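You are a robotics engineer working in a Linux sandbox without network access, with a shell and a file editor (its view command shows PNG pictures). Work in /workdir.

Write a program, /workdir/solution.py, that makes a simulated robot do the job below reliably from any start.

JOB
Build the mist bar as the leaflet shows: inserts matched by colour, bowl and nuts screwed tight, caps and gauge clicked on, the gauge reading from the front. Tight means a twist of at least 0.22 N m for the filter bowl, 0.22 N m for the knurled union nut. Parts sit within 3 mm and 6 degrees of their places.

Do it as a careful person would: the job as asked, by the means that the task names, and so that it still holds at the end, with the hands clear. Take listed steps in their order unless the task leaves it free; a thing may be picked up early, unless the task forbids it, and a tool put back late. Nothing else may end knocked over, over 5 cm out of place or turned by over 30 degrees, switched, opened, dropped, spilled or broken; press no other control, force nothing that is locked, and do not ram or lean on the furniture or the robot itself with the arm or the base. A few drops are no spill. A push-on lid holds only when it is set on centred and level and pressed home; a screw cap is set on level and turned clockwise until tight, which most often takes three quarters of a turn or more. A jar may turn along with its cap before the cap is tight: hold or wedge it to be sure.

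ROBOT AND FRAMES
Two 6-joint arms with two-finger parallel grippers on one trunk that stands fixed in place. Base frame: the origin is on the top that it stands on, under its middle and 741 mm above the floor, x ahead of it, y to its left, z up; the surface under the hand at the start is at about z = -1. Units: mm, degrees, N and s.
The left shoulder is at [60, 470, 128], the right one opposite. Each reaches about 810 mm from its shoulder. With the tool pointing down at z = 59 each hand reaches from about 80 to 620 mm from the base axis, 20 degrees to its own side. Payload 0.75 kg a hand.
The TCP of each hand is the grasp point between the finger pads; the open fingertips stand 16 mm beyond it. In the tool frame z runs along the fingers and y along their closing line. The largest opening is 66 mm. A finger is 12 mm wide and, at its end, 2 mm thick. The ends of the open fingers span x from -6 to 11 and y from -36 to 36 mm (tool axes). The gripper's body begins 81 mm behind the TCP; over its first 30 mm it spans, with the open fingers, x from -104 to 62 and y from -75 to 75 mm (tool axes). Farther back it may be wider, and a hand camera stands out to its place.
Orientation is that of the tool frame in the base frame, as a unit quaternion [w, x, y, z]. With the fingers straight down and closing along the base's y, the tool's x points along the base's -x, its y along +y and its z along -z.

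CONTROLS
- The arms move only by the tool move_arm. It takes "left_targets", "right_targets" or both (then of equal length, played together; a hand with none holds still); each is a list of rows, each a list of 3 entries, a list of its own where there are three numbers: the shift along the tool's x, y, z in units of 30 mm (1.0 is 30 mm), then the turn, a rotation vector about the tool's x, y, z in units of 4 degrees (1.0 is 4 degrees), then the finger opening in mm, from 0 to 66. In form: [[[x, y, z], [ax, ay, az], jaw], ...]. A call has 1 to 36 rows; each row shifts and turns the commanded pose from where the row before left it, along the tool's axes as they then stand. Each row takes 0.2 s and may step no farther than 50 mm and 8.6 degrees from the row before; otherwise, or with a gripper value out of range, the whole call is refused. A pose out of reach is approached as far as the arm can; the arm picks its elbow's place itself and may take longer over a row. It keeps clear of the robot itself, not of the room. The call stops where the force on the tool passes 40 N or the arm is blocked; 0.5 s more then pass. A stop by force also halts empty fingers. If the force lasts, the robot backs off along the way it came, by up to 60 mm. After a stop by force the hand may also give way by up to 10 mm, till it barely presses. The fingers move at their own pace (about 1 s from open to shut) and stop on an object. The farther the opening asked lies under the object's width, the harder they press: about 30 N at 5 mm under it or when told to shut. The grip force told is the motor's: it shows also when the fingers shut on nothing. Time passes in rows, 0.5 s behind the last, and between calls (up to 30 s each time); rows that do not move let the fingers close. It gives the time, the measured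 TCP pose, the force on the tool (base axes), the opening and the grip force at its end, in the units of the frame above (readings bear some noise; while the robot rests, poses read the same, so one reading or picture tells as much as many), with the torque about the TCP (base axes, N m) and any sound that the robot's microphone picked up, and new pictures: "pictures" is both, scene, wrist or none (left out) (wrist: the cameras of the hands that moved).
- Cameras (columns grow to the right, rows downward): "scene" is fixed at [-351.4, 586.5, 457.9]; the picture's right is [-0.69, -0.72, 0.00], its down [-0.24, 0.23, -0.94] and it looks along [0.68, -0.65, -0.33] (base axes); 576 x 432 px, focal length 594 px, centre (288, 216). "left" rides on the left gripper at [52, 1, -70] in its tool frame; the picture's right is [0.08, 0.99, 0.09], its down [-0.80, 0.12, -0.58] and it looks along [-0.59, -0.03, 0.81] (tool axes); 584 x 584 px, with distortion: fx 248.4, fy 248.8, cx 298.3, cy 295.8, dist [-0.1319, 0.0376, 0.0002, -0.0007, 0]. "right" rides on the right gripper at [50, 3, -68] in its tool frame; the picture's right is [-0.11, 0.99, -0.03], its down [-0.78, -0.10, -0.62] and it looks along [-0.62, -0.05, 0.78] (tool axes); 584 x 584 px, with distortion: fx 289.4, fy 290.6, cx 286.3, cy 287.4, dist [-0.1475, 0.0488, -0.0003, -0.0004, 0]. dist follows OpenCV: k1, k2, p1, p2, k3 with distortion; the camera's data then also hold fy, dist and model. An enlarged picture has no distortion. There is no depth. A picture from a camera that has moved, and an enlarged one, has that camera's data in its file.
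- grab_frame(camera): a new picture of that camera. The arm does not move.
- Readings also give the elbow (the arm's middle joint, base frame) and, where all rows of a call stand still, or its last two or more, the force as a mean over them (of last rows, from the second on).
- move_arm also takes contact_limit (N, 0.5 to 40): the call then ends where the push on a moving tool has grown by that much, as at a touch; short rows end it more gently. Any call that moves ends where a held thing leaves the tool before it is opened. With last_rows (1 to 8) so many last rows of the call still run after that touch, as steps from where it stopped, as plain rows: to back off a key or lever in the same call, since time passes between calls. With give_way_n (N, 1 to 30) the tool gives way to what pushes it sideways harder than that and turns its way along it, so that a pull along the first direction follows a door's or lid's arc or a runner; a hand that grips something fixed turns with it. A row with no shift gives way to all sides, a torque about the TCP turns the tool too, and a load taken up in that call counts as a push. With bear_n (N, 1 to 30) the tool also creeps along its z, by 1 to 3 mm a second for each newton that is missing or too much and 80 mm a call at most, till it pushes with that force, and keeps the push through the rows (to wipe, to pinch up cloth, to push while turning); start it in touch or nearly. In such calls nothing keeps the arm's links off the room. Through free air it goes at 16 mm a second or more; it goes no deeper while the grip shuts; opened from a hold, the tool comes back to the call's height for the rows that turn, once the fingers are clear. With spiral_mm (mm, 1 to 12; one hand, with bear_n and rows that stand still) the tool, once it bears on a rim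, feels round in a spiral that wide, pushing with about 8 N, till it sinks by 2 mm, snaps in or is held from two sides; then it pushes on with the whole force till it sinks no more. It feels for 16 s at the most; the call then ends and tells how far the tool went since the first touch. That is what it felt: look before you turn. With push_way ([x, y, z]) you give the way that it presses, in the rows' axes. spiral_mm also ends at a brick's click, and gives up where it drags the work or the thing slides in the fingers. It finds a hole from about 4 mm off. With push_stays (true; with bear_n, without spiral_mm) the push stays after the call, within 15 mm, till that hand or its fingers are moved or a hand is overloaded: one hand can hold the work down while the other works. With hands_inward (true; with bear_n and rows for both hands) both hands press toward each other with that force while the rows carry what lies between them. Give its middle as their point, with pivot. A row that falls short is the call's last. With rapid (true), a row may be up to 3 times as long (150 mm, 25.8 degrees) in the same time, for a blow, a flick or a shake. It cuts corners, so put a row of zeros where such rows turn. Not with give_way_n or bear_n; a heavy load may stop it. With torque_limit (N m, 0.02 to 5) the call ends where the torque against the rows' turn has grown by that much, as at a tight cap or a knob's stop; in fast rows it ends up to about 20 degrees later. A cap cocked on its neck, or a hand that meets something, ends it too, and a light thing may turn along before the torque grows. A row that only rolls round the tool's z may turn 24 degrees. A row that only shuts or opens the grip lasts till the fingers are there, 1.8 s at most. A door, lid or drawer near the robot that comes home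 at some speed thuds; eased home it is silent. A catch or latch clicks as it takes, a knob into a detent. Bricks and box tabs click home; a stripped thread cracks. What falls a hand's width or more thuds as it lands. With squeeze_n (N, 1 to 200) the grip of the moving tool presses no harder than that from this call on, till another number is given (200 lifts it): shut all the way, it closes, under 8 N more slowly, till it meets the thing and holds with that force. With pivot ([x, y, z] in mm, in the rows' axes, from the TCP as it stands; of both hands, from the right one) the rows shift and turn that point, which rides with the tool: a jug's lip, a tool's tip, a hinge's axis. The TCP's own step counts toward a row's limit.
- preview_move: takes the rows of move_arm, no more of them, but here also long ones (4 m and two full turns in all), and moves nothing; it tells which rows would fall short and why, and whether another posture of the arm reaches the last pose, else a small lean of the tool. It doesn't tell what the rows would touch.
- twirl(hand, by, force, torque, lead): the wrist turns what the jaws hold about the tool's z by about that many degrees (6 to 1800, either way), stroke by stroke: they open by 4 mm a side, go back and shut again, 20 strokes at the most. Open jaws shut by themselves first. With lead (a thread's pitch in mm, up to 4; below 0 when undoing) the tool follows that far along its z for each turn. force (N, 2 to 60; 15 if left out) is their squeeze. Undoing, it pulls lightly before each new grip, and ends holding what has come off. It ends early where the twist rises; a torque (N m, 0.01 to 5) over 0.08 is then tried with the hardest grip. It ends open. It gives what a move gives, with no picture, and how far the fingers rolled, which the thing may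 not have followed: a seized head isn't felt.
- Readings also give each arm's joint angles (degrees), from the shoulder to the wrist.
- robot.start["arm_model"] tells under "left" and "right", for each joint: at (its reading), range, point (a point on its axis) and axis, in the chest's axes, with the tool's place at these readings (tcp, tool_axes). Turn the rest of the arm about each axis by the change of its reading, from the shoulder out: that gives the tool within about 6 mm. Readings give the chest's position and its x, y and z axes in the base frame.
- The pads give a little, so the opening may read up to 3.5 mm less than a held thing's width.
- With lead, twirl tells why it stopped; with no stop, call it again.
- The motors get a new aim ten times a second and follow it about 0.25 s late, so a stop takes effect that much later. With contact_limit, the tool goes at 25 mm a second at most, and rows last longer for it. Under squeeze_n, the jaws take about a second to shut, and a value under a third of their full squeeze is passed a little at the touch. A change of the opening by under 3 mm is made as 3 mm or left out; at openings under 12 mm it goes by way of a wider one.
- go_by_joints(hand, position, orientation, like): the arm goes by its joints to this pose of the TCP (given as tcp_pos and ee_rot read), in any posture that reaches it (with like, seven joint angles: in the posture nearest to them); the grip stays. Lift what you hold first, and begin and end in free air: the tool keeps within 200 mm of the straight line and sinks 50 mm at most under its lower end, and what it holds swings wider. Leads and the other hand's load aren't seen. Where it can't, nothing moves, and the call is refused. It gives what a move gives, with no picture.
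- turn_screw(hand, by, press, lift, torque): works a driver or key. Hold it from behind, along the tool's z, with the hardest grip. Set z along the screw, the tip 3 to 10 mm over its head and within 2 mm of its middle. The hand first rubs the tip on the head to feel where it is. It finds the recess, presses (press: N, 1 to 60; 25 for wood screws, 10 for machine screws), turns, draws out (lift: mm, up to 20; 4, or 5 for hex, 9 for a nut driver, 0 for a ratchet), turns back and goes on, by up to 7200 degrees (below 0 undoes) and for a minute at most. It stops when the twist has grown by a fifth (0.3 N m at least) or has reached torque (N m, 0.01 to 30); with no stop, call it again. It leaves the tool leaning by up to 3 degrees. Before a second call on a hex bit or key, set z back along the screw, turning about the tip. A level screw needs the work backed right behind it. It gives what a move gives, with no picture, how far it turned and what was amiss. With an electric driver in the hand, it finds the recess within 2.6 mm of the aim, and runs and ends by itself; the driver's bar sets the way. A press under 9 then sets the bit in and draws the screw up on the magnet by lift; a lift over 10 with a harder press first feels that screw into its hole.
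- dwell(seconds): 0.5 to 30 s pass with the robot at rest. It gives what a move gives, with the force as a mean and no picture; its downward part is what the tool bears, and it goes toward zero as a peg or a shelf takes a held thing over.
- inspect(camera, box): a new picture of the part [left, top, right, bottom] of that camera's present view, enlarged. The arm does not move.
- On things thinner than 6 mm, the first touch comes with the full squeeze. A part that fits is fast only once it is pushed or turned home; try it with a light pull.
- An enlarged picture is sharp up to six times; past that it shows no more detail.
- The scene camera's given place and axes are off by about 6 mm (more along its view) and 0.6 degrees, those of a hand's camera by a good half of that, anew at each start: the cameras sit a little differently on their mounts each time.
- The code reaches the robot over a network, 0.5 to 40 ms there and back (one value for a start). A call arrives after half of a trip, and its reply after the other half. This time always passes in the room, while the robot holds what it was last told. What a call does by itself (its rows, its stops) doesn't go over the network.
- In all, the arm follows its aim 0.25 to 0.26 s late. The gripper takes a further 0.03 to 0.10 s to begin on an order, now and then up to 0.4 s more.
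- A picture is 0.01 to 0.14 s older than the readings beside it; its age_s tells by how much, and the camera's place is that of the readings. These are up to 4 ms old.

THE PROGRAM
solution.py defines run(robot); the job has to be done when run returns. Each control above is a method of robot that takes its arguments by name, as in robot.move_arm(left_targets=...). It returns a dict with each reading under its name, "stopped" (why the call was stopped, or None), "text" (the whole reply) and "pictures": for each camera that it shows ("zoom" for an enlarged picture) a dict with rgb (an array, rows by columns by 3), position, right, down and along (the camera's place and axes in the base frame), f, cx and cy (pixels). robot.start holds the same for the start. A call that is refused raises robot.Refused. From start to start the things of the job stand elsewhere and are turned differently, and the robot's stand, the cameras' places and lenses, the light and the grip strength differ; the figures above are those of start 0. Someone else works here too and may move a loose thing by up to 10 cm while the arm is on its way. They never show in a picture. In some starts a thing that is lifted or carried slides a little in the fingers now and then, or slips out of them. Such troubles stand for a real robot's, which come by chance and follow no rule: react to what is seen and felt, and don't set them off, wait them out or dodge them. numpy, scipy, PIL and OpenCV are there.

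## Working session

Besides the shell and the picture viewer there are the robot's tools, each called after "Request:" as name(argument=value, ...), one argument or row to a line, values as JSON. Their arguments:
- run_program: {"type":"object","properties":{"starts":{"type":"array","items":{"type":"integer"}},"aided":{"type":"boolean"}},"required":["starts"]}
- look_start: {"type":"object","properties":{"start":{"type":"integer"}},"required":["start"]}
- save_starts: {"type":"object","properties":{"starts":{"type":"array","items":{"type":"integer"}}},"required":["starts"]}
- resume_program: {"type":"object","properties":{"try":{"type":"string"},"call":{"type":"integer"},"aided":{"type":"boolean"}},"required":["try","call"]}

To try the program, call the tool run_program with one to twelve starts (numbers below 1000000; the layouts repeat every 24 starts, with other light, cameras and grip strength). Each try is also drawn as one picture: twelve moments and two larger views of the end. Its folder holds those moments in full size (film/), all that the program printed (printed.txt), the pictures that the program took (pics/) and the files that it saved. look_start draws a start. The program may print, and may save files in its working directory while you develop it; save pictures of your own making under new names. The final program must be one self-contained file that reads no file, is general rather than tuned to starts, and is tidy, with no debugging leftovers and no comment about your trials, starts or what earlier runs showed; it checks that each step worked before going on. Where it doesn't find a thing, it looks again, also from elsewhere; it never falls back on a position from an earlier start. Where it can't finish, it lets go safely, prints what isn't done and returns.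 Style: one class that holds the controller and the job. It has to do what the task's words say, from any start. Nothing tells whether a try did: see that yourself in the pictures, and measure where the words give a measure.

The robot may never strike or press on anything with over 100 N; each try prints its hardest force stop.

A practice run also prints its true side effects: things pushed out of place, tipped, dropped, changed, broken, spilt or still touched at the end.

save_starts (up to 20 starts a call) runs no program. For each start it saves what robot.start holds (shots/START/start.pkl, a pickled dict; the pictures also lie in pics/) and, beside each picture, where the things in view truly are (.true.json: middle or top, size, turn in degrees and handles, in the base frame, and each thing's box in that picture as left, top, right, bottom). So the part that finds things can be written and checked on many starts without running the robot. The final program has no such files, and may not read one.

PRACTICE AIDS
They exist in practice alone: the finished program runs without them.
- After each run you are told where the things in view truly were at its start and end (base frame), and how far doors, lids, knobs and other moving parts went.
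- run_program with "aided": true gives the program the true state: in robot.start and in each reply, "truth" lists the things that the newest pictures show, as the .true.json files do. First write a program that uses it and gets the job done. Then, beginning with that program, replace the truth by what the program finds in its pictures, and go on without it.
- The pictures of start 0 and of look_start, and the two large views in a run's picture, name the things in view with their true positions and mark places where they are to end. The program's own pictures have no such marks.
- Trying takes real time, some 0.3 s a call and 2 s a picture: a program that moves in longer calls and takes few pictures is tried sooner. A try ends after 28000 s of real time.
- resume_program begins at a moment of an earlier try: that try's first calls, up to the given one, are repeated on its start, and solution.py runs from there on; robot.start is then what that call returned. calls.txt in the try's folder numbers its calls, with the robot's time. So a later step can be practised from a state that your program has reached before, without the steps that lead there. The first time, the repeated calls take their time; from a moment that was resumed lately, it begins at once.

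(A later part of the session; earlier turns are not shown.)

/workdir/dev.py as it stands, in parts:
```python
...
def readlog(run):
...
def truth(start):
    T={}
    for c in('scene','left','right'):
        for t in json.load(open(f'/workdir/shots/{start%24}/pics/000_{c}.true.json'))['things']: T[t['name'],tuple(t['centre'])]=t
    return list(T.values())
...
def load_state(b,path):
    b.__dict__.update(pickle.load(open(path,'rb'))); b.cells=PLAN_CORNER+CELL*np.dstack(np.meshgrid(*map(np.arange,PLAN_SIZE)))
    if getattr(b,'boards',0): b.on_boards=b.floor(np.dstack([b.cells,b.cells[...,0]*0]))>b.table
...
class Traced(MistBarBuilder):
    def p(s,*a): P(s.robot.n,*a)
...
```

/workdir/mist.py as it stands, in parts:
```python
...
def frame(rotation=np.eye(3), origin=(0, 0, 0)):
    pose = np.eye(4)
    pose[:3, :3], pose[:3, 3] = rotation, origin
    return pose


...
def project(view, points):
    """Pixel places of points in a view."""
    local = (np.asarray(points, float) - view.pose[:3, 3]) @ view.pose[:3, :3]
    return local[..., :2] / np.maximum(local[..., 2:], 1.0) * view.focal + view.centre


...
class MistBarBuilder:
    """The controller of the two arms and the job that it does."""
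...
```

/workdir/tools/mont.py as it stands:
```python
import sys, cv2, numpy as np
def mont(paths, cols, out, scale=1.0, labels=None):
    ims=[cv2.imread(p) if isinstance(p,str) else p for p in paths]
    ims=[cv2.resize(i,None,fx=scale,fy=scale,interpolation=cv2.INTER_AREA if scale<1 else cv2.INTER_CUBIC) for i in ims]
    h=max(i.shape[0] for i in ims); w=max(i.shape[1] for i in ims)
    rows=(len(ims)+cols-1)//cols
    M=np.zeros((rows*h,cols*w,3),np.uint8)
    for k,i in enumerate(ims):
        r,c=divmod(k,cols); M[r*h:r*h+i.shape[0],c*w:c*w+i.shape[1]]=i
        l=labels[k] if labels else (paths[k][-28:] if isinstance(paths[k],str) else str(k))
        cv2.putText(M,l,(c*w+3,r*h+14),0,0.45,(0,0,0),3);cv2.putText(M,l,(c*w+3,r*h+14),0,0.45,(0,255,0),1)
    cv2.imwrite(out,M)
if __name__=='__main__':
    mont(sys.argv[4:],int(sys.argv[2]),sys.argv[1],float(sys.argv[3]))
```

```bash
cd /workdir && python3 tools/sum.py 046_start39 046_start40 046_start41 046_start74 046_start77
```

```text
== 046_start39 sea0@61 scr0@114 bow0@155 ins2@306 ins3@346 ins4@375 ins4@384 ris2@422 ris3@458 ris4@490 nut2@519 nut3@673 nut4@836 cap2@1007x3 cap3@1074 cap4@1105x2 gau1@1146x2
   61 stock 16 []; scale 1.014; 301 T bow0 36/0.13 46/0.58 drift 0.9; 
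   382 SETBACK ins4 "the insert isn't felt between the fingers"); 384 recovered []; 390 stock 1 ['insert 335,-292,24 t0']; 598 uns screw -0.3,-1.5,-1.5; 668 T nut2 187/0.43 189/0.53 drift 0.7; 831 T nut3 23/0.10 34/0.46 drift 0.5; 835 fitted nut 0.42 d2.1,0.0,2.7 r0.0,1.2 #1; 877 fitted nut 0.39 d1.1,0.0,-3.5 r0.3,1.0 #0; 1002 T nut4 55/0.10 65/0.45 drift 0.6; 1006 fitted nut 0.40 d1.5,0.1,-0.8 r0.8,3.5 #0; 1034 grip cap 0.65 d-0.0,-0.1,-0.3 r-0.5,-6.1 #1; 1057 fitted cap 0.72 d-1.0,-0.1,2.8 r0.1,0.0 #0; 1070 snap; 1100 snap; 1142 snap; 1190 snap; 1196 END 0 1486s clock 1480.3
== 046_start40 sea0@73 scr0@130 bow0@173 ins2@324 ins3@351 ins4@384 ris2@411 ris3@453 ris4@496 nut2@526 nut2@560 nut3@727 nut4@886 cap2@1066x2 cap3@1119 cap4@1153x2 gau1@1202x5 gau1@1288 gau1@1307x2
   64 conf seal 0.71; 67 conf cap 0.68; 71 conf riser 0.60; 73 conf cap 0.69; 73 stock 16 []; scale 0.933; 175 locate bow 0.58 d-3.1,0.5,1.1 r0.0,0.0; 319 T bow0 11/0.11 22/0.57 drift 0.4; 541 neck por 0.02 d1.4,0.7,-0.4 r0.0,0.0; 543 neck por 0.01 d-0.2,-0.4,-0.2 r0.0,0.0; 
   543 SETBACK nut2 "the riser doesn't show on its neck"); 560 neck por 0.21 d-0.0,-1.6,0.6 r0.0,0.0; 560 recovered ['insert', 'riser']; 722 T nut2 55/0.13 65/0.46 drift 1.1; 726 fitted nut 0.38 d2.6,-0.8,-5.7 r0.3,0.4 #0; 881 T nut3 60/0.45 62/0.53 drift 0.7; 885 fitted nut 0.34 d2.0,0.3,-4.1 r0.4,1.0 #0; 1061 T nut4 66/0.33 67/0.52 drift 0.6; 1065 fitted nut 0.43 d1.6,0.4,-2.0 r1.2,3.7 #0; 1096 fitted cap 0.68 d0.5,0.1,4.9 r0.3,-0.5 #0; 1107 uns press_home -1.3,-1.5,-4.7; 1115 snap; 1148 snap; 1198 snap; 1217 neck soc 0.00 d-0.6,-0.1,0.1 r0.0,0.0; 1229 uns pass_onto -1.9,-2.4,2.2; 1234 grip gau 0.62 d-0.6,0.0,-0.2 r-0.2,-3.4 #0; 1239 uns pass_onto -2.3,-2.4,1.3; 1246 neck soc 0.06 d1.0,-0.3,-0.2 r0.0,0.0; 1252 uns sight_neck 0.8,2.8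,-4.1; 1254 grip gau 0.43 d2.6,-0.1,-2.3 r1.2,33.9 #6; 1257 uns pass_onto -4.4,-4.0,6.9; 1268 uns pass_onto 4.5,-0.6,5.3; 1274 grip gau 0.23 d0.0,0.0,0.0 r0.0,0.0 #0 NO; 
   1274 SETBACK gau1 "the gauge can't be made out between the fingers"); 1288 recovered []; 1307 stopped in row 7 (left hand): the held thing left the tool; the commanded pose is now the ; 
   1307 SETBACK gau1 'the gauge slipped out of the fingers'); 1307 recovered []; 1314 stock 1 ['gauge 134,-81,11 t0']; 1361 snap; 1368 END 0 1730s clock 1687.7
== 046_start41 sea0@61 sea0@91 sea0@106 sea0@216 sea0@225
   61 stock 16 ['bowl 303,354,31 t93']; scale 1.070; 72 grip bow 0.50 d1.1,-0.1,-3.1 r0.5,16.1 #2; 78 uns set_down 1.7,-0.9,2.5; 90 locate sea 0.06 d-2.0,-10.1,0.3 r0.0,0.0; 
   90 SETBACK sea0 "the seal isn't where it was seen"); 91 recovered []; 97 stock 1 ['seal 223,315,21 t0']; 104 stopped in row 9 (left hand): the held thing left the tool; the commanded pose is now the ; 
   104 SETBACK sea0 'the seal slipped out of the fingers'); 106 recovered []; 114 conf seal 0.31; 
   216 SETBACK sea0 "a seal isn't found"); 216 recovered []; 222 stock 1 ['seal 229,324,19 t0']; 224 locate sea 0.24 d-0.6,-0.9,2.5 r0.0,0.0; 
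   224 SETBACK sea0 "the seal isn't where it was seen"); 225 recovered []; 249 conf seal 0.31; 299 conf seal 0.31; 329 conf seal 0.32; 
   335 SETBACK sea0 "a seal isn't found"); 335 END 16 686s clock 577.9
== 046_start74 sea0@66x3 scr0@148 bow0@187 ins2@340 ins3@367 ins4@392 ris2@431 ris3@462 ris4@497 nut2@530 nut3@687 nut4@847 cap2@1017x2 cap3@1057x2 cap4@1105 cap4@1108x2 gau1@1156x2
   63 conf cap 0.66; 66 conf seal 0.70; 66 stock 16 ['bowl 199,343,25 t90']; scale 0.949; 228 fitted bow 0.58 d0.1,-0.4,3.1 r-0.2,-0.3 #0; 333 uns screw -0.3,-1.4,1.0; 335 T bow0 0/0.01 10/0.64 drift 1.8; 682 T nut2 66/0.40 68/0.44 drift 1.0; 842 T nut3 44/0.40 46/0.48 drift 0.7; 1012 T nut4 74/0.42 76/0.45 drift 0.7; 1053 snap; 1101 snap; 1107 locate cap 0.04 d0.5,-5.5,0.1 r0.0,0.0; 
   1107 SETBACK cap4 "the cap isn't where it was seen"); 1108 recovered ['insert', 'riser', 'nut']; 1114 stock 1 ['cap 296,-345,12 t0']; 1152 snap; 1205 snap; 1211 END 0 1533s clock 1530.8
== 046_start77 sea0@63x3 scr0@139 bow0@184 ins2@353 ins3@398 ins3@401 ins4@440 ris2@475 ris3@511 ris4@549 nut2@581 nut3@730 nut4@894 cap2@1048 cap3@1084x2 cap4@1133 gau1@1166x2
   63 conf cap 0.59; 63 stock 16 ['bowl 344,427,27 t93']; scale 1.074; 348 T bow0 119/0.12 129/0.55 drift 1.3; 400 locate ins 0.01 d-10.9,-0.4,-0.3 r0.0,0.0; 
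   400 SETBACK ins3 "the insert isn't where it was seen"); 401 recovered []; 407 stock 1 ['insert 231,-235,18 t0']; 478 locate ris 0.55 d-0.6,-0.2,-3.7 r0.0,0.0; 725 T nut2 63/0.38 64/0.52 drift 1.0; 729 fitted nut 0.38 d1.1,0.3,-5.2 r0.6,0.6 #0; 889 T nut3 23/0.43 25/0.50 drift 0.7; 1043 T nut4 221/0.15 231/0.56 drift 0.6; 1079 snap; 1129 snap; 1161 snap; 1224 snap; 1230 END 0 1988s clock 1857.3
```

```bash
cd /workdir && cat tools/pics.py; grep -n -E "^(5[3-6][0-9]|12[0-9][0-9]|13[0-1][0-9]) " runs/046_start40/out.txt | cut -d: -f2- | cut -c1-200; ls runs/046_start40/fits | tr '\n' ' ' | cut -c1-1500
```

```text
import sys; sys.path.insert(0,'/workdir'); sys.path.insert(0,'/workdir/tools')
from dev import *
from mont import mont
run='/workdir/runs/'+sys.argv[1]; size=int(sys.argv[2]); L=readlog(run); off=0
if os.path.exists(run+'/out.txt') and 'survey' not in open(run+'/out.txt').read(): off=0
files={n:r['pictures']['zoom']['file'] for n,_,_,r in L if 'zoom' in r.get('pictures',{})}
ims=[];lab=[]
for a in sys.argv[3:]:
    lo,hi=(map(int,a.strip('f').split('-')) if '-' in a else [int(a.strip('f'))]*2)
    for n in range(lo,hi+1):
        for f in (sorted(glob.glob(f'{run}/fits/{n}_*.jpg')) if a.endswith('f') else [files[n]] if n in files else []):
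            im=cv2.imread(f); im=im if a.endswith('f') else im[::-1,::-1]; ims.append(cv2.resize(im,None,fx=size/max(im.shape),fy=size/max(im.shape),interpolation=cv2.INTER_AREA)); lab.append(str(n))
mont(ims,min(len(ims),max(1,1300//size)),'/workdir/viz/m.png',1,lab)
536   unsettled reach_down -0.3,-0.4,-1.0 -0.1,0.1,-0.0 F 3,3,-2
537   shut -0.2 33.3
539   grip nut 0.55 d -0.2,0.1,-0.1 r -0.1,-0.2 at 288.1,-251.6,48.9 #0 [0.55,0.55,0.55]
541   neck port 0.02 d 1.4,0.7,-0.4 r 0.0,0.0 at 272.4,28.2,-4.9 
543   neck port 0.01 d -0.2,-0.4,-0.2 r 0.0,0.0 at 272.0,28.4,-4.6 
543   sight_neck riser 0.09 d -0.1,0.1,0.0 r -0.2,-0.3 at 272.1,28.3,57.1 
543 SETBACK RuntimeError("the riser doesn't show on its neck")
555   press 19.8/3 16.7/3 12.1/1 9.7/4 6.6/3 2.8/3 0.2/3 0.1/5 0.1/7 1.9/-2 xy -0.2,0.0
560   neck port 0.21 d -0.0,-1.6,0.6 r 0.0,0.0 at 270.6,27.6,-5.3 
560   fitted riser 0.46 d 0.3,0.0,-0.3 r -0.3,0.4 at 270.7,28.1,56.7 #0 [0.46,0.46]
560 recovered ['insert', 'riser']
560 STEP nut 2 834s
560   plan left 0  0s
562   locate nut 0.47 d 0.5,0.6,1.5 r 0.0,0.0 at 140.4,12.6,-5.5 
562   locate nut 0.19 d 0.9,0.6,0.7 r 0.0,0.0 at 140.3,12.9,14.0 
566   shut -1.0 32.5
568   grip nut 0.49 d 0.0,-0.3,-0.3 r 0.4,-0.2 at 140.5,12.0,39.2 #0 [0.49,0.49,0.50]
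1202   fitted cap 0.68 d 0.3,-0.3,-0.0 r 0.1,0.3 at 250.1,-86.3,110.3 #0 [0.68,0.69]
1202 STEP gauge 1 1510s
1202   plan left 0  0s
1205   locate gauge 0.62 d 0.2,0.4,1.1 r 0.0,0.0 at 220.4,247.7,-6.0 
1205   locate gauge 0.35 d -4.9,1.1,-3.5 r 0.0,0.0 at 222.0,242.8,34.0 
1205   needle True -57.2 off 34.8
1205   plan left 0  0s
1207   locate gauge 0.64 d -0.7,0.2,0.2 r 0.0,0.0 at 221.1,248.1,-6.2 
1207   locate gauge 0.36 d -5.4,0.7,-5.2 r 0.0,0.0 at 225.4,250.0,34.6 
1207   needle True 0.3 off 34.5
1213   shut -1.7 32.7
1215   needle True -0.5 off 34.8
1215   grip gauge 0.61 d 0.1,-0.3,-0.5 r 0.3,0.3 at 219.5,246.6,38.5 #0 [0.61,0.61,0.62]
1217   neck socket 0.00 d -0.6,-0.1,0.1 r 0.0,0.0 at 280.1,83.6,-5.1 
1218   needle True -0.0 off -0.1
1218   grip gauge 0.63 d 0.0,0.0,0.0 r 0.0,0.0 at 260.2,57.0,139.8 #0 [0.63,0.63,0.63]
1224   needle True 0.2 off 0.2
1224   grip gauge 0.61 d -0.1,0.0,-0.1 r -0.1,-0.2 at 278.7,80.7,60.9 #0 [0.61,0.61,0.61]
1229   unsettled pass_onto -1.9,-2.4,2.2 -0.6,0.0,-0.4 F -2,-11,13
1232   press 15.8/13 15.7/17 15.6/20 15.6/3 xy -2.6,-2.0
1234   needle True 0.3 off -0.0
1234   grip gauge 0.62 d -0.6,0.0,-0.2 r -0.2,-3.4 at 276.7,80.0,59.0 #0 [0.62,0.62,0.62]
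1239   unsettled pass_onto -2.3,-2.4,1.3 -0.4,0.1,-0.2 F -4,-12,15
1244   press 14.9/15 14.5/22 13.6/21 13.4/24 13.3/22 13.1/5 xy -0.8,-2.0
1246   neck socket 0.06 d 1.0,-0.3,-0.2 r 0.0,0.0 at 280.5,84.6,-4.9 
1247   needle True 1.5 off 2.5
1247   grip gauge 0.64 d -0.8,-0.0,-0.8 r 0.3,-1.2 at 270.0,63.7,133.8 #0 [0.64,0.63,0.63]
1252   unsettled sight_neck 0.8,2.8,-4.1 0.6,0.3,0.2 F 1,-1,-5
1254   needle True 5.9 off 9.7
1254   grip gauge 0.43 d 2.6,-0.1,-2.3 r 1.2,33.9 at 288.1,97.1,62.7 #6 [0.08,0.09,0.06 0.43]
1257   unsettled pass_onto -4.4,-4.0,6.9 2.9,-1.3,2.2 F 0,-5,10
1263   press 20.6/10 22.3/11 21.4/12 19.4/10 18.9/14 18.7/16 19.5/5 xy 2.6,1.5
1265   needle True 0.2 off 0.7
1265   grip gauge 0.40 d 0.1,-0.0,-0.1 r 0.0,-0.0 at 285.0,85.8,62.4 #0 [0.40,0.40,0.40]
1268   unsettled pass_onto 4.5,-0.6,5.3 -1.0,-0.5,0.5 F 8,-3,18
1272   press 18.8/18 17.5/13 17.4/16 17.2/19 17.7/9 xy -0.8,-0.0
1274   needle True -0.1 off -0.2
1274   grip gauge 0.23 d 0.0,0.0,0.0 r 0.0,0.0 at 279.2,84.2,61.0 #0 [0.23,0.23,0.23 0.23] NO
1274 SETBACK RuntimeError("the gauge can't be made out between the fingers")
1286   press 19.1/-2 16.0/4 12.7/3 7.8/3 3.7/3 0.9/4 0.8/7 0.9/11 1.0/-1 xy 0.2,-2.2
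1288 recovered []
1288 STEP gauge 1 1637s
1288   plan left 0  0s
1290   locate gauge 0.52 d 0.1,-0.2,0.4 r 0.0,0.0 at 140.5,-110.4,-5.3 
1290   locate gauge 0.36 d -4.2,0.7,-4.4 r 0.0,0.0 at 136.7,-107.5,35.0 
1290   needle True 0.7 off 53.6
1303   unsettled reach_down 0.5,0.2,-2.2 0.8,0.1,0.1 F 0,4,-4
1304   shut -1.9 32.9
1306   needle True -0.5 off 53.3
1306   grip gauge 0.59 d 0.0,0.0,-0.1 r -0.3,-0.6 at 139.9,-110.1,40.5 #0 [0.59,0.59,0.59]
1307   ! stopped in row 7 (left hand): the held thing left the tool; the commanded pose is now the  thud
1307 SETBACK RuntimeError('the gauge slipped out of the fingers')
1307 recovered []
1307 STEP gauge 1 1654s
1314 stock 1 missing [] ['gauge 134,-81,11 t0']
1314   plan left 0  0s
1317   locate gauge 0.60 d 0.5,0.6,-1.0 r 0.0,0.0 at 134.6,-80.7,-5.4 
1317   locate gauge 0.35 d -4.6,0.7,-6.4 r 0.0,0.0 at 135.5,-85.7,35.4 
1317   needle True -4.7 off 49.4
1317   plan left 0  0s
1319   locate gauge 0.59 d -0.4,0.1,0.0 r 0.0,0.0 at 135.0,-80.8,-5.4 
1319   locate gauge 0.36 d -5.3,0.8,-4.9 r 0.0,0.0 at 139.3,-83.1,35.0 
1319   needle True 0.1 off 49.5
102_0.jpg 1065_0.jpg 1068_0.jpg 1068_1.jpg 1076_0.jpg 1078_0.jpg 1078_1.jpg 1079_0.jpg 1082_0.jpg 1096_0.jpg 1119_0.jpg 1121_0.jpg 1121_1.jpg 1128_0.jpg 1130_0.jpg 1130_1.jpg 1131_0.jpg 1136_0.jpg 1153_0.jpg 1155_0.jpg 1155_1.jpg 1163_0.jpg 1165_0.jpg 1165_1.jpg 1166_0.jpg 1169_0.jpg 1186_0.jpg 1202_0.jpg 1205_0.jpg 1205_1.jpg 1207_0.jpg 1207_1.jpg 1215_0.jpg 1217_0.jpg 1218_0.jpg 1224_0.jpg 1234_0.jpg 1246_0.jpg 1247_0.jpg 1254_0.jpg 1265_0.jpg 1274_0.jpg 1290_0.jpg 1290_1.jpg 1306_0.jpg 130_0.jpg 1317_0.jpg 1317_1.jpg 1319_0.jpg 1319_1.jpg 132_0.jpg 1332_0.jpg 1334_0.jpg 1335_0.jpg 1338_0.jpg 1350_0.jpg 1366_0.jpg 138_0.jpg 140_0.jpg 141_0.jpg 144_0.jpg 173_0.jpg 175_0.jpg 175_1.jpg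 183_0.jpg 185_0.jpg 185_1.jpg 186_0.jpg 189_0.jpg 214_0.jpg 323_0.jpg 327_0.jpg 327_1.jpg 334_0.jpg 336_0.jpg 337_0.jpg 340_0.jpg 351_0.jpg 353_0.jpg 353_1.jpg 360_0.jpg 362_0.jpg 363_0.jpg 366_0.jpg 384_0.jpg 386_0.jpg 386_1.jpg 393_0.jpg 395_0.jpg 396_0.jpg 399_0.jpg 411_0.jpg 414_0.jpg 414_1.jpg 425_0.jpg 427_0.jpg 427_1.jpg 428_0.jpg 431_0.jpg 453_0.jpg 456_0.jpg 456_1.jpg 465_0.jpg 467_0.jpg 467_1.jpg 468_0.jpg 472_0.jpg 496_0.jpg 498_0.jpg 498_1.jpg 508_0.jpg 510_0.jpg 510_1.jpg 511_0.jpg 514_0.jpg 526_0.jpg 528_0.jpg 528_1.jpg 539_0.jpg 541_0.jpg 543_0.jpg 543_1.jpg 560_0.jpg 560_1.jpg 562_0.jpg 562_1.jpg 568_0.jpg 570_0.jpg 570_1.jpg 571_0.jpg 575_0.jpg 603_0.jpg 64_0.jpg 67_0.jpg 69_0.jpg 71_0.jpg 726_0.jpg 730_0.jpg 730_1.jpg 736_0.jpg 738_0.jpg 738_1.jpg 739_0.jpg 73_0.jpg 742_0.jpg 7
```

```bash
cd /workdir && grep " neck " runs/046_start40/out.txt | cut -c1-100; python3 tools/pics.py 046_start40 320 541f 543f 560f 1217f 1246f 1334f; cat src/50_outline.py
```

```text
89   neck filter 0.47 d 0.7,0.5,0.0 r 0.0,0.0 at 291.4,146.9,-5.2 
140   neck filter 0.49 d -0.1,0.2,-0.2 r 0.0,0.0 at 291.5,146.9,-5.0 
185   neck filter 0.41 d -0.2,0.1,-0.4 r 0.0,0.0 at 291.7,146.8,-4.6 
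336   neck port 0.51 d -0.0,0.2,0.2 r 0.0,0.0 at 270.3,27.1,-5.3 
362   neck port 0.56 d 0.5,0.1,0.0 r 0.0,0.0 at 260.3,-29.9,-5.2 
395   neck port 0.54 d 0.8,-0.0,0.2 r 0.0,0.0 at 250.4,-86.7,-5.4 
427   neck port 0.42 d 0.4,0.7,-0.3 r 0.0,0.0 at 270.8,27.8,-5.1 
467   neck port 0.39 d -0.6,-0.0,-0.0 r 0.0,0.0 at 260.5,-29.4,-5.1 
510   neck port 0.39 d 0.0,-0.2,0.8 r 0.0,0.0 at 250.5,-86.7,-6.2 
541   neck port 0.02 d 1.4,0.7,-0.4 r 0.0,0.0 at 272.4,28.2,-4.9 
543   neck port 0.01 d -0.2,-0.4,-0.2 r 0.0,0.0 at 272.0,28.4,-4.6 
560   neck port 0.21 d -0.0,-1.6,0.6 r 0.0,0.0 at 270.6,27.6,-5.3 
570   neck port 0.30 d -0.5,-0.1,0.3 r 0.0,0.0 at 270.6,27.1,-5.5 
738   neck port 0.41 d -0.1,-0.1,0.1 r 0.0,0.0 at 260.7,-29.3,-5.2 
899   neck port 0.44 d -0.1,-0.1,0.1 r 0.0,0.0 at 250.7,-86.7,-6.3 
1078   neck port 0.47 d -0.3,-0.1,-1.0 r 0.0,0.0 at 270.5,27.1,-4.5 
1130   neck port 0.42 d -0.2,0.0,-0.6 r 0.0,0.0 at 260.7,-29.2,-4.6 
1165   neck port 0.47 d 0.7,0.7,-0.5 r 0.0,0.0 at 249.7,-87.1,-5.9 
1217   neck socket 0.00 d -0.6,-0.1,0.1 r 0.0,0.0 at 280.1,83.6,-5.1 
1246   neck socket 0.06 d 1.0,-0.3,-0.2 r 0.0,0.0 at 280.5,84.6,-4.9 
1334   neck socket 0.55 d -0.0,0.4,0.3 r 0.0,0.0 at 280.8,84.5,-5.2 

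    # ------------------------------------------------------------------ outlines

    def distance_to(self, thing, points):
        local = (points - thing.pose[:3, 3]) @ thing.pose[:3, :3] * (8 / self.scale)
        row = np.clip(local[..., 2] + 160.5, 0, 959).astype(int)
        column = np.minimum(np.hypot(local[..., 0], local[..., 1]) + 0.5, 399).astype(int)
        return distance_map(thing.kind)[row, column] * self.scale

    def creases(self, thing, eye):
        """Points on a thing's rims and on its silhouette from an eye, and the directions of these lines."""
        profile = np.array(SHAPES[thing.kind]) * self.scale
        x, y, z = carried(inverse(thing.pose), eye)
        points, tangents = [], []
        for (r0, z0), (r1, z1) in zip(profile, np.roll(profile, -1, 0)):
            if r0 > 0:
                angles = np.linspace(0, 2 * np.pi, int(8 + 2.5 * r0), endpoint=False)
                points.append(circle(r0, z0, angles))
                tangents.append(circle(1, 0, angles + np.pi / 2))
            cosine = (r0 + (r1 - r0) * (z - z0) / (z1 - z0)) / (np.hypot(x, y) + 1e-6) if z1 > z0 + 1.5 else 1
            for side in (-1, 1) if abs(cosine) < 1 else ():
                low, high = circle(np.r_[r0, r1], np.r_[z0, z1], np.arctan2(y, x) + side * np.arccos(cosine))
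                points.append(np.linspace(low, high, int(3 + (z1 - z0) / 2))[1:-1])
                tangents.append(np.tile(unit(high - low), (len(points[-1]), 1)))
        return carried(thing.pose, np.vstack(points)), np.vstack(tangents) @ thing.pose[:3, :3].T

    def free_mask(self, view):
        """The part of a view that the hand's own fingers leave free."""
        if not hasattr(view, "free"):
            view.free = np.zeros(view.rgb.shape[:2], np.uint8)
            view.free[3:-3, 3:-3] = 1
            for side in (-1, 1):
                pixels = project(view, carried(view.tool, finger_corners(view.jaw, side)))
                pixels = pixels.clip(-9999, 9999).astype(np.int32)
                for k in range(len(FINGER) - 1):
                    cv2.fillConvexPoly(view.free, cv2.convexHull(pixels[k:k + 2].reshape(-1, 2)), 0)
        return view.free

    def in_sight(self, view, points, things=()):
        """Which points a view shows, with the fingers and these things in the way."""
        free = self.free_mask(view)
        column, row = np.clip(project(view, points).round(), 0, np.array(free.shape[::-1]) - 1).astype(int).T
        seen = free[row, column] > 0
        if len(things):
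            near = points[seen, None]
            probes = near + unit(view.pose[:3, 3] - near) * (0.6 + np.arange(24)[:, None] ** 1.5 * 0.7)
            seen[seen] = np.min([self.distance_to(thing, probes).min(1) for thing in things], 0) > -0.2
        return seen

    def edge_scans(self, view, points, tangents, reach):
        """The edge strength across a line at each point, and how many cells it moves as the point moves a mm."""
        pixels = project(view, points)
        along = unit(project(view, points + 0.1 * tangents) - pixels)
        across = along[:, ::-1] * (1, -1)
        cell = max(0.3, reach / SCAN * view.focal / np.linalg.norm(points.mean(0) - view.pose[:3, 3]))
        blur = max(0.8, 0.8 * cell)
        scan = pixels[:, None] + across[:, None] * np.arange(-SCAN, SCAN + 1)[:, None] * cell
        step = max(1.5, 1.5 * blur)
        (left, top), (right, bottom) = np.maximum([scan.min((0, 1)) - 4 * step, scan.max((0, 1)) + 4 * step], 0).astype(int)
        image = cv2.GaussianBlur(np.sqrt(view.rgb[top:bottom, left:right].astype(np.float32) + 8), (0, 0), blur)
        scan -= left, top

        def tone(ahead, aside):
            where = (scan + (ahead * across + aside * along)[:, None] * step).astype(np.float32)
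            return cv2.remap(image, where, None, cv2.INTER_LINEAR, borderMode=cv2.BORDER_REPLICATE)

        a, b, c, d = tone(1, 1.5), tone(1, -1.5), tone(-1, 1.5), tone(-1, -1.5)
        change = np.maximum(0, np.linalg.norm(a + b - c - d, axis=2) - 0.7 * np.linalg.norm(a - b + c - d, axis=2)) / 2
        peak = cv2.dilate(change, np.ones((1, 2 * int(2.5 * step / cell) + 1)))
        strength = change ** 2 / (peak + 0.4) ** 2
        strength[:, [0, -1]] = strength.mean()
        slope = [((project(view, points + 0.1 * axis) - pixels) * across).sum(1) for axis in np.eye(3)]
        return strength, np.array(slope).T * 10 / cell

    def best_change(self, strength, slope):
        """The change, in units of its expected size, that lays most points on edges; and each point's score there."""
        def scores(changes):
            place = np.clip(changes.astype(np.float32) @ slope.T + SCAN, 0, 2 * SCAN - 0.01)
            cell = place.astype(int)
            low, high = flat[cell + rows], flat[cell + rows + 1]
            return low + (high - low) * (place - cell) - 0.004 * (changes ** 2).sum(1, keepdims=True)

        flat, rows = strength.ravel(), np.arange(len(strength)) * strength.shape[1]
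        slope, size = slope.astype(np.float32), slope.shape[1]
        spread = np.linalg.cholesky(np.linalg.inv(slope.T @ slope / len(slope) / SCAN ** 2 + np.eye(size) / 9))
        best = np.zeros((1, size))
        for width, count, keep in ((0.4, 1500, 12), (0.15, 600, 6), (0.07, 300, 3), (0.04, 200, 1), (0.02, 150, 1),
                                   (0.01, 100, 1), (0.004, 100, 1)):
            throws = best[np.arange(count) % len(best)] + self.dice[:count, :size] @ spread.T * width
            changes = np.vstack([best, throws])
            best = changes[np.argsort(-scores(changes).mean(1))[:keep]]
        return best[0], scores(best)[0]

    def fit(self, things, views, freedom, reaches=(6.0, 2.0), hiding=()):
        """Move things as one body till their outlines lie on the views' edges. Returns how well they do all round.

        Each row of freedom is a shift, a turn about the first thing's middle and a growth, at its expected size.
        """
        for reach in reaches:
            middle, scans = self.middle(things[0]), []
            for view in views:
                points, tangents = map(np.vstack, zip(*[self.creases(thing, view.pose[:3, 3]) for thing in things]))
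                seen = self.in_sight(view, points, [*things, *hiding, *view.held])
                if seen.sum() >= 12:
                    scans.append((points[seen] - middle, *self.edge_scans(view, points[seen], tangents[seen], reach)))
            if not scans:
                return 0.0
            stride = 1 + sum(len(scan[0]) for scan in scans) // 500
            lever, strength, slope = (np.vstack(column)[::stride] for column in zip(*scans))
            slope = np.c_[slope, np.cross(lever, slope), (lever * slope).sum(1)]
            change, scores = self.best_change(strength, slope @ freedom.T)
            change = change @ freedom
            rotation, growth = turn(change[3:6]), 1 + change[6]
            for thing in things:
                origin = middle + change[:3] + rotation @ (thing.pose[:3, 3] - middle) * growth
                thing.pose = frame(rotation @ thing.pose[:3, :3], origin)
            self.scale *= growth
        halves = np.argsort(lever @ circle(1, 0, SPINS[::3]).T, 0)[:len(lever) // 2]
        return float(min(scores.mean(), 1.6 * scores[halves].mean(0).min()))

    def height(self, thing):
        return max(z for _, z in SHAPES[thing.kind]) * self.scale

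    def radius(self, thing):
        return max(r for r, _ in SHAPES[thing.kind]) * self.scale

    def middle(self, thing):
        return carried(thing.pose, UP * self.height(thing) / 2)
```

View /workdir/viz/m.png

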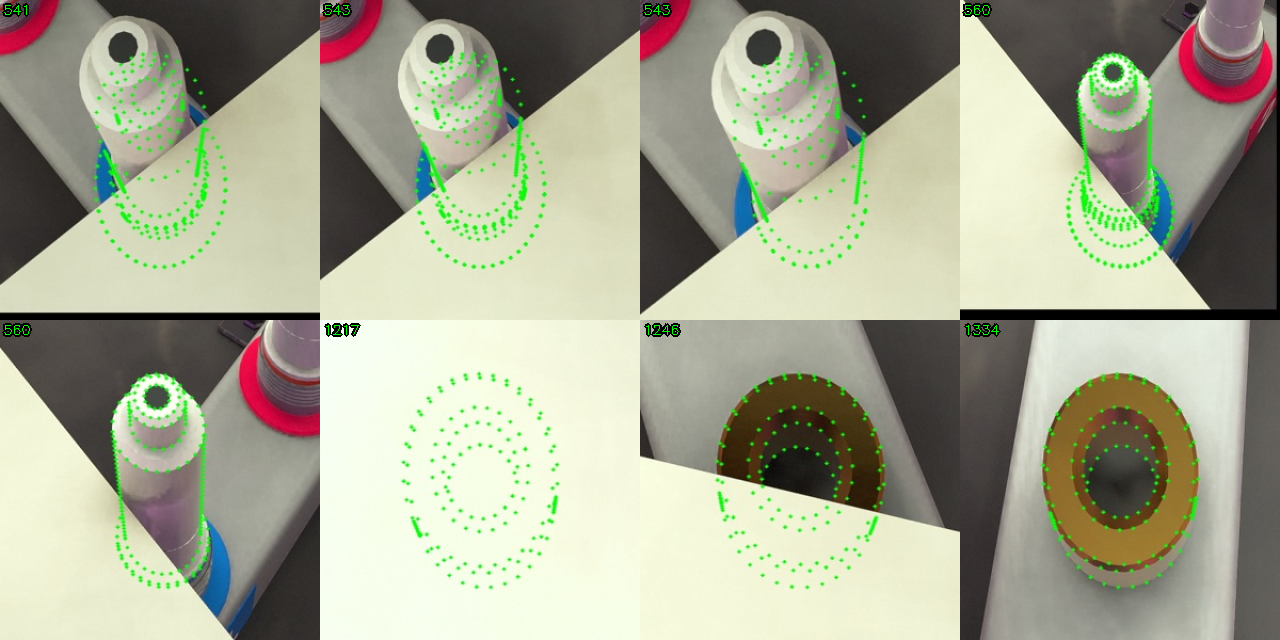

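```bash
cd /workdir && python3 tools/pics.py 046_start40 320 427 541 560 570 1078 1217 1218 1224 1234 1247 1254 1274; ls runs/046_start40/film
```

```text
00_0s.png
01_55s.png
02_95s.png
03_176s.png
04_279s.png
05_427s.png
06_594s.png
07_812s.png
08_1000s.png
09_1231s.png
10_1437s.png
11_1688s.png
```

View /workdir/viz/m.png

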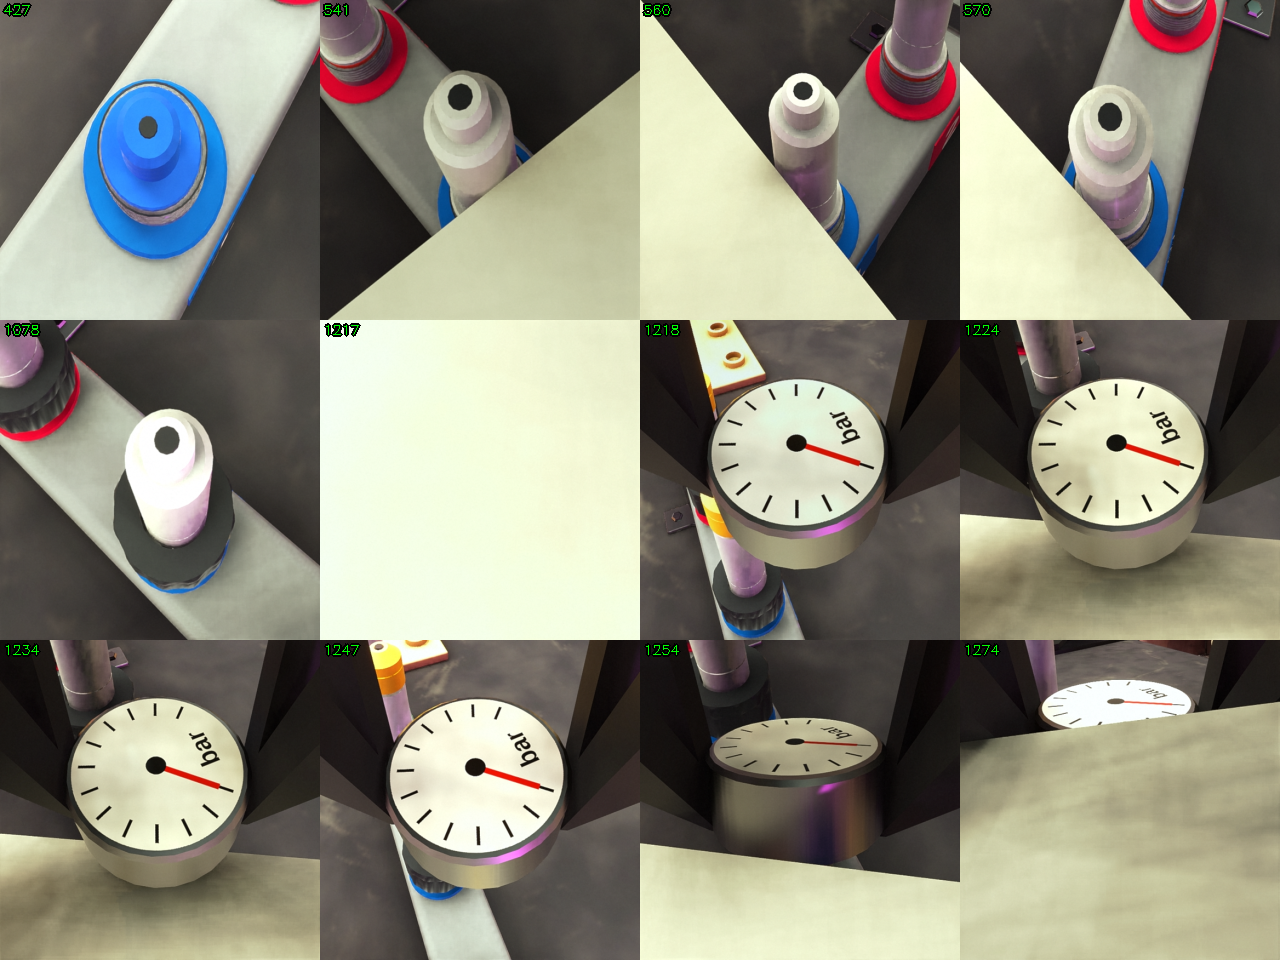

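View /workdir/runs/046_start40/film.png

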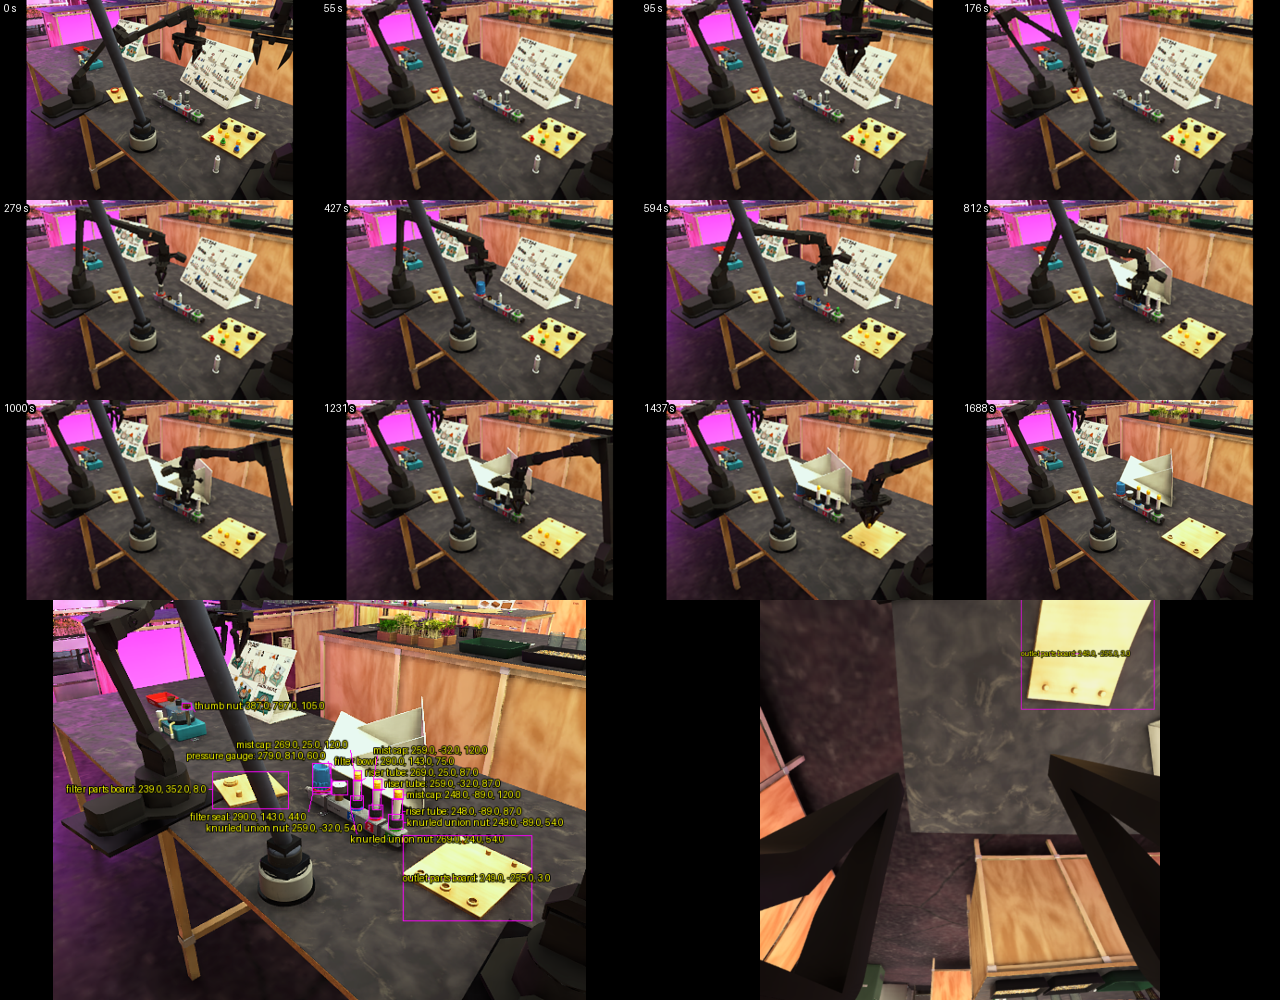

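```bash
cd /workdir && cat runs/046_start40/printed.txt; ls runs/046_start40 | grep -v "^s[0-9]"; grep -E "^(4[0-9][0-9]|5[0-4][0-9]) " runs/046_start40/out.txt | grep -E "STEP|plan|locate|unsett" | cut -c1-150; cat tools/calls.py; python3 tools/calls.py 046_start40 411-430; python3 tools/calls.py 046_start40 451-470;  python3 tools/calls.py 046_start40 494-512
```

```text
Setback: the riser doesn't show on its neck
Setback: the gauge can't be made out between the fingers
Setback: the gauge slipped out of the fingers
The mist bar is built.
calls.txt
end.pkl
film
film.png
fits
log.pkl
out.txt
pics
printed.txt
solution.py
411 STEP riser 2 689s
411   plan left 0  0s
414   locate riser 0.54 d 0.7,0.6,-1.3 r 0.0,0.0 at 332.7,58.6,-5.4 
414   locate riser 0.31 d 1.0,0.5,2.1 r 0.0,0.0 at 332.5,58.8,56.6 
439   unsettled pass_onto -0.0,-0.8,-0.4 -0.1,-0.1,-0.2 F 1,0,-5
453 STEP riser 3 724s
453   plan right 0  0s
456   locate riser 0.56 d -0.5,-0.1,-0.0 r 0.0,0.0 at 537.0,-249.5,-4.1 
456   locate riser 0.31 d -0.2,-0.2,4.1 r 0.0,0.0 at 536.8,-249.7,57.0 
480   unsettled pass_onto -0.2,-0.8,-1.0 -0.1,0.0,0.1 F 1,4,4
496 STEP riser 4 766s
496   plan right 0  0s
498   locate riser 0.61 d 0.6,-0.2,0.7 r 0.0,0.0 at 45.5,-277.7,-5.7 
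498   locate riser 0.29 d 0.9,-0.2,4.4 r 0.0,0.0 at 45.5,-278.0,55.8 
526 STEP nut 2 794s
526   plan right 0  0s
528   locate nut 0.45 d 0.6,0.3,-1.2 r 0.0,0.0 at 287.9,-251.0,3.3 
528   locate nut 0.23 d 0.9,0.3,-2.0 r 0.0,0.0 at 287.7,-251.3,22.8 
536   unsettled reach_down -0.3,-0.4,-1.0 -0.1,0.1,-0.0 F 3,3,-2
"""calls.py run a-b : true tool pose per call"""
import sys; sys.path.insert(0,'/workdir')
from dev import *
run='/workdir/runs/'+sys.argv[1]; lo,hi=map(int,sys.argv[2].split('-'))
L=readlog(run); b=MistBarBuilder.__new__(MistBarBuilder); load_state(b,run+'/end.pkl')
for n,name,kw,r in L:
    if lo<=n<=hi and 'clock' in r and name=='move_arm':
        h='left' if 'left_targets' in kw else 'right'; a=b.arms[h]; b.reading=r; T=b.tool(a); rows=kw[h+'_targets']
        print(n,h[0],len(rows),'cmd',F(T[:3,:3]@np.sum([x[0] for x in rows],0)*30),'jaw',round(rows[-1][2],1),'| tip',F(carried(T,(3,0,12))),'lean',F(T[:2,2]/DEG),'F',F(r[h+'_force'],0),'o',r[h+'_opening'],r[h+'_gripper_force'],r.get('heard') or '',(r.get('stopped') or '')[:60])
412 r 17 cmd -170.9,-416.0,208.6 jaw 34.8 | tip 316.4,-472.3,320.1 lean -0.3,1.0 F 1,-0,-5 o 34.9 0.0  
413 l 17 cmd -214.8,-380.1,-272.7 jaw 45.7 | tip 333.6,58.6,85.1 lean 0.4,0.6 F -6,10,-1 o 45.6 0.1  
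415 l 3 cmd 0.0,0.0,0.0 jaw 37.7 | tip 334.4,57.1,85.4 lean 0.4,0.4 F -3,4,0 o 37.7 0.2  
416 l 5 cmd 0.8,5.6,-33.6 jaw 37.7 | tip 332.1,59.4,56.1 lean 0.1,0.2 F 1,-2,3 o 37.7 0.1  
417 l 1 cmd 2.4,-4.4,4.6 jaw 37.7 | tip 333.3,57.8,55.6 lean 0.1,0.0 F -6,10,-2 o 37.7 0.1  
418 l 7 cmd -0.7,5.0,-28.3 jaw 37.7 | tip 332.4,59.5,32.2 lean 0.2,-0.0 F 0,-2,4 o 37.7 0.1  
419 l 1 cmd 1.7,-3.5,4.4 jaw 37.7 | tip 332.3,59.0,31.2 lean -0.2,0.1 F -4,6,1 o 37.7 0.0  
420 l 1 cmd 1.0,-1.9,2.8 jaw 37.7 | tip 333.9,56.5,33.6 lean 0.1,-0.3 F -2,3,2 o 37.7 0.0  
421 l 1 cmd -3.3,5.5,-7.5 jaw 37.7 | tip 333.9,59.2,30.7 lean 0.1,0.2 F -0,0,3 o 37.7 0.1  
422 l 1 cmd -0.7,-5.4,15.6 jaw 37.7 | tip 332.6,58.6,31.1 lean -0.2,0.2 F -4,5,-3 o 37.7 0.0  
423 l 1 cmd 0.0,0.0,0.0 jaw 0.0 | tip 332.3,57.7,31.2 lean -0.1,0.1 F -2,3,-0 o 14.4 23.6  
424 l 9 cmd -1.6,-4.4,52.7 jaw 0.0 | tip 330.6,57.5,73.4 lean -0.2,0.3 F 0,0,-5 o 14.4 23.6  
426 l 8 cmd -59.2,-49.2,48.8 jaw 0.0 | tip 282.5,1.7,125.6 lean 3.5,-6.6 F -0,-0,-6 o 14.4 24.3  
429 l 6 cmd -9.9,32.7,-29.5 jaw 0.0 | tip 270.8,26.5,117.3 lean -0.1,0.3 F -1,1,1 o 14.4 24.1  
430 l 5 cmd 2.2,-0.5,-8.8 jaw 0.0 | tip 271.4,26.5,108.6 lean 0.0,0.3 F 2,-3,4 o 14.4 24.5  
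451 l 9 cmd -3.1,-2.9,55.4 jaw 23.4 | tip 271.8,27.2,137.5 lean 0.0,0.1 F 0,-2,-5 o 23.4 0.0  
452 l 3 cmd 0.0,0.0,0.0 jaw 35.0 | tip 271.7,27.7,138.3 lean -0.0,0.2 F -0,1,-4 o 35.4 0.0  
454 l 17 cmd -235.9,411.9,192.1 jaw 35.0 | tip 318.3,474.6,320.2 lean -0.8,-1.1 F 9,0,5 o 35.4 0.1  
455 r 14 cmd 125.0,318.0,-229.5 jaw 45.7 | tip 538.3,-249.3,86.1 lean -0.1,-0.1 F -13,-7,-1 o 45.9 0.1  
457 r 3 cmd 0.0,0.0,0.0 jaw 37.7 | tip 539.8,-248.1,86.1 lean 0.0,-0.1 F -12,-6,-1 o 37.7 0.1  
458 r 5 cmd -3.8,-0.6,-34.3 jaw 37.7 | tip 537.2,-249.1,55.6 lean -0.0,-0.1 F 3,1,4 o 37.7 0.1  
459 r 7 cmd 0.2,0.4,-23.4 jaw 37.7 | tip 535.6,-249.6,32.2 lean -0.1,-0.1 F 3,1,4 o 37.7 0.1  
460 r 1 cmd 4.5,1.7,5.1 jaw 37.7 | tip 537.1,-248.1,32.9 lean 0.1,0.2 F -13,-6,0 o 37.7 0.0  
461 r 1 cmd 0.1,-1.4,1.4 jaw 37.7 | tip 538.4,-248.6,33.2 lean 0.3,0.0 F -9,-4,-1 o 37.7 0.1  
462 r 1 cmd -2.9,-1.4,4.2 jaw 37.7 | tip 537.6,-249.2,32.6 lean 0.0,0.1 F 7,3,1 o 37.7 0.0  
463 r 1 cmd 0.0,0.0,0.0 jaw 0.0 | tip 535.6,-250.1,32.2 lean -0.5,-0.2 F 3,1,1 o 14.4 24.7  
464 r 9 cmd 3.4,-1.7,60.2 jaw 0.0 | tip 535.2,-250.6,79.2 lean -0.3,-0.2 F -1,-0,-5 o 14.4 24.5  
466 r 14 cmd -363.9,78.1,98.1 jaw 0.0 | tip 265.5,-4.1,168.9 lean 2.0,6.4 F 6,10,0 o 14.4 24.3  
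469 r 8 cmd -2.9,-28.3,-69.9 jaw 0.0 | tip 262.0,-28.3,118.0 lean 0.1,-0.3 F -0,1,2 o 14.4 24.0  
470 r 1 cmd -1.2,-2.3,17.1 jaw 0.0 | tip 260.9,-30.4,116.5 lean -0.2,-0.8 F 5,11,-0 o 14.4 24.4  
494 r 9 cmd 2.9,-0.8,54.8 jaw 23.3 | tip 260.5,-31.6,136.6 lean -0.1,-0.2 F -0,-1,-5 o 23.3 0.1  
495 r 3 cmd 0.0,0.0,0.0 jaw 35.0 | tip 261.5,-31.9,137.8 lean -0.1,-0.2 F -1,-0,-5 o 35.3 0.1  
497 r 13 cmd -135.1,-306.0,-59.6 jaw 45.7 | tip 46.7,-276.6,89.1 lean 0.5,0.2 F 0,8,2 o 45.3 0.1  
499 r 3 cmd 0.0,0.0,0.0 jaw 37.7 | tip 46.7,-276.7,89.1 lean 0.5,0.2 F -1,6,2 o 37.3 0.0  
500 r 6 cmd -2.6,-1.4,-37.4 jaw 37.7 | tip 45.0,-276.7,54.9 lean 0.1,-0.3 F -1,0,4 o 37.3 0.0  
501 r 7 cmd -1.3,-0.1,-23.7 jaw 37.7 | tip 45.4,-276.6,30.5 lean 0.1,-0.1 F 1,0,4 o 37.3 0.1  
502 r 1 cmd -0.1,0.1,4.8 jaw 37.7 | tip 45.4,-276.7,30.3 lean 0.1,-0.1 F 0,5,-2 o 37.3 0.0  
503 r 1 cmd -0.1,-0.2,0.4 jaw 37.7 | tip 45.4,-276.7,30.3 lean 0.1,-0.1 F 0,4,-2 o 37.3 0.0  
504 r 1 cmd -0.1,-0.2,0.4 jaw 37.7 | tip 45.5,-276.9,30.3 lean 0.2,-0.1 F -1,7,-1 o 37.3 0.2  
505 r 1 cmd 0.3,0.8,0.9 jaw 37.7 | tip 45.9,-277.0,31.4 lean 0.1,0.1 F -1,6,-4 o 37.3 0.0  
506 r 1 cmd 0.0,0.0,0.0 jaw 0.0 | tip 46.3,-276.9,31.8 lean 0.1,0.3 F -1,6,0 o 14.5 23.6  
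507 r 9 cmd 2.1,4.0,48.9 jaw 0.0 | tip 46.0,-276.0,76.7 lean -0.0,0.7 F 1,1,-6 o 14.5 24.3  
509 r 12 cmd 274.1,142.6,95.8 jaw 0.0 | tip 262.7,-60.7,165.0 lean 2.9,7.3 F -4,-9,-5 o 14.5 23.9  
512 r 8 cmd -14.6,-28.8,-48.8 jaw 0.0 | tip 251.7,-86.6,118.4 lean 0.3,0.5 F 1,2,4 o 14.5 24.0  
```

```bash
cd /workdir && cat > tools/tent.py <<'EOF'
"""tent.py run... : modelled leaflet on the first scene picture, and the last film frame"""
import sys; sys.path.insert(0,'/workdir'); sys.path.insert(0,'/workdir/tools')
from dev import *
from mont import mont
ims=[];lab=[]
for run in [r for a in sys.argv[2:] for r in sorted(glob.glob(f'/workdir/runs/{a}' if '_' in a else f'/workdir/runs/{a}_*'))]:
    fl=sorted(glob.glob(run+'/film/*.png'))
    if 'm' in sys.argv[1] and os.path.exists(run+'/end.pkl'):
        b=MistBarBuilder.__new__(MistBarBuilder); load_state(b,run+'/end.pkl'); p=readlog(run)[0][3]['pictures']['scene']; im=cv2.imread(p['file'])
        v=Record(pose=frame(np.array([p['right'],p['down'],p['along']]).T,p['position']),focal=p['f'],centre=np.array([p['cx'],p['cy']]))
        T=b.fixtures[0].reshape(32,48,3)
        for line in (T[0,:24],T[0,24:],T[-1,:24],T[-1,24:],T[:,0],T[:,23],T[:,24]): cv2.polylines(im,[project(v,line).astype(np.int32)],False,(0,255,0),1)
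        ims.append(im); lab.append(run[-7:])
    if 'd' in sys.argv[1]:
        a,c=cv2.imread(fl[0],0),cv2.imread(fl[-1],0); ims.append(cv2.resize(np.dstack([c,c,a]),(432,324),interpolation=cv2.INTER_AREA)); lab.append(run.split('/')[-1])
mont(ims,min(len(ims),3 if 'd' in sys.argv[1] else 2),'/workdir/viz/m.png',1,lab)
EOF
python3 tools/tent.py d 046; cp viz/m.png viz/m2.png; python3 tools/tent.py m 046_start40 046_start41; python3 -c "
from dev import *
for t in truth(16): print(t['name'],t.get('centre'),t.get('size'),t.get('turn',t.get('yaw')))" | grep -v -E "cap|insert|union"
```

```text
filter seal [216.0, 402.0, 16.0] [46.0, 46.0, 7.0] 55.0
filter screen [383.0, 48.0, 21.0] [23.0, 22.0, 56.0] -143.0
riser tube [43.0, -279.0, 26.0] [19.0, 18.0, 65.0] -139.0
riser tube [331.0, 55.0, 26.0] [19.0, 18.0, 65.0] -42.0
riser tube [535.0, -252.0, 26.0] [19.0, 18.0, 65.0] 13.0
filter bowl [289.0, 386.0, 31.0] [46.0, 46.0, 56.0] -15.0
pressure gauge [220.0, 244.0, 11.0] [37.0, 37.0, 35.0] 43.0
```

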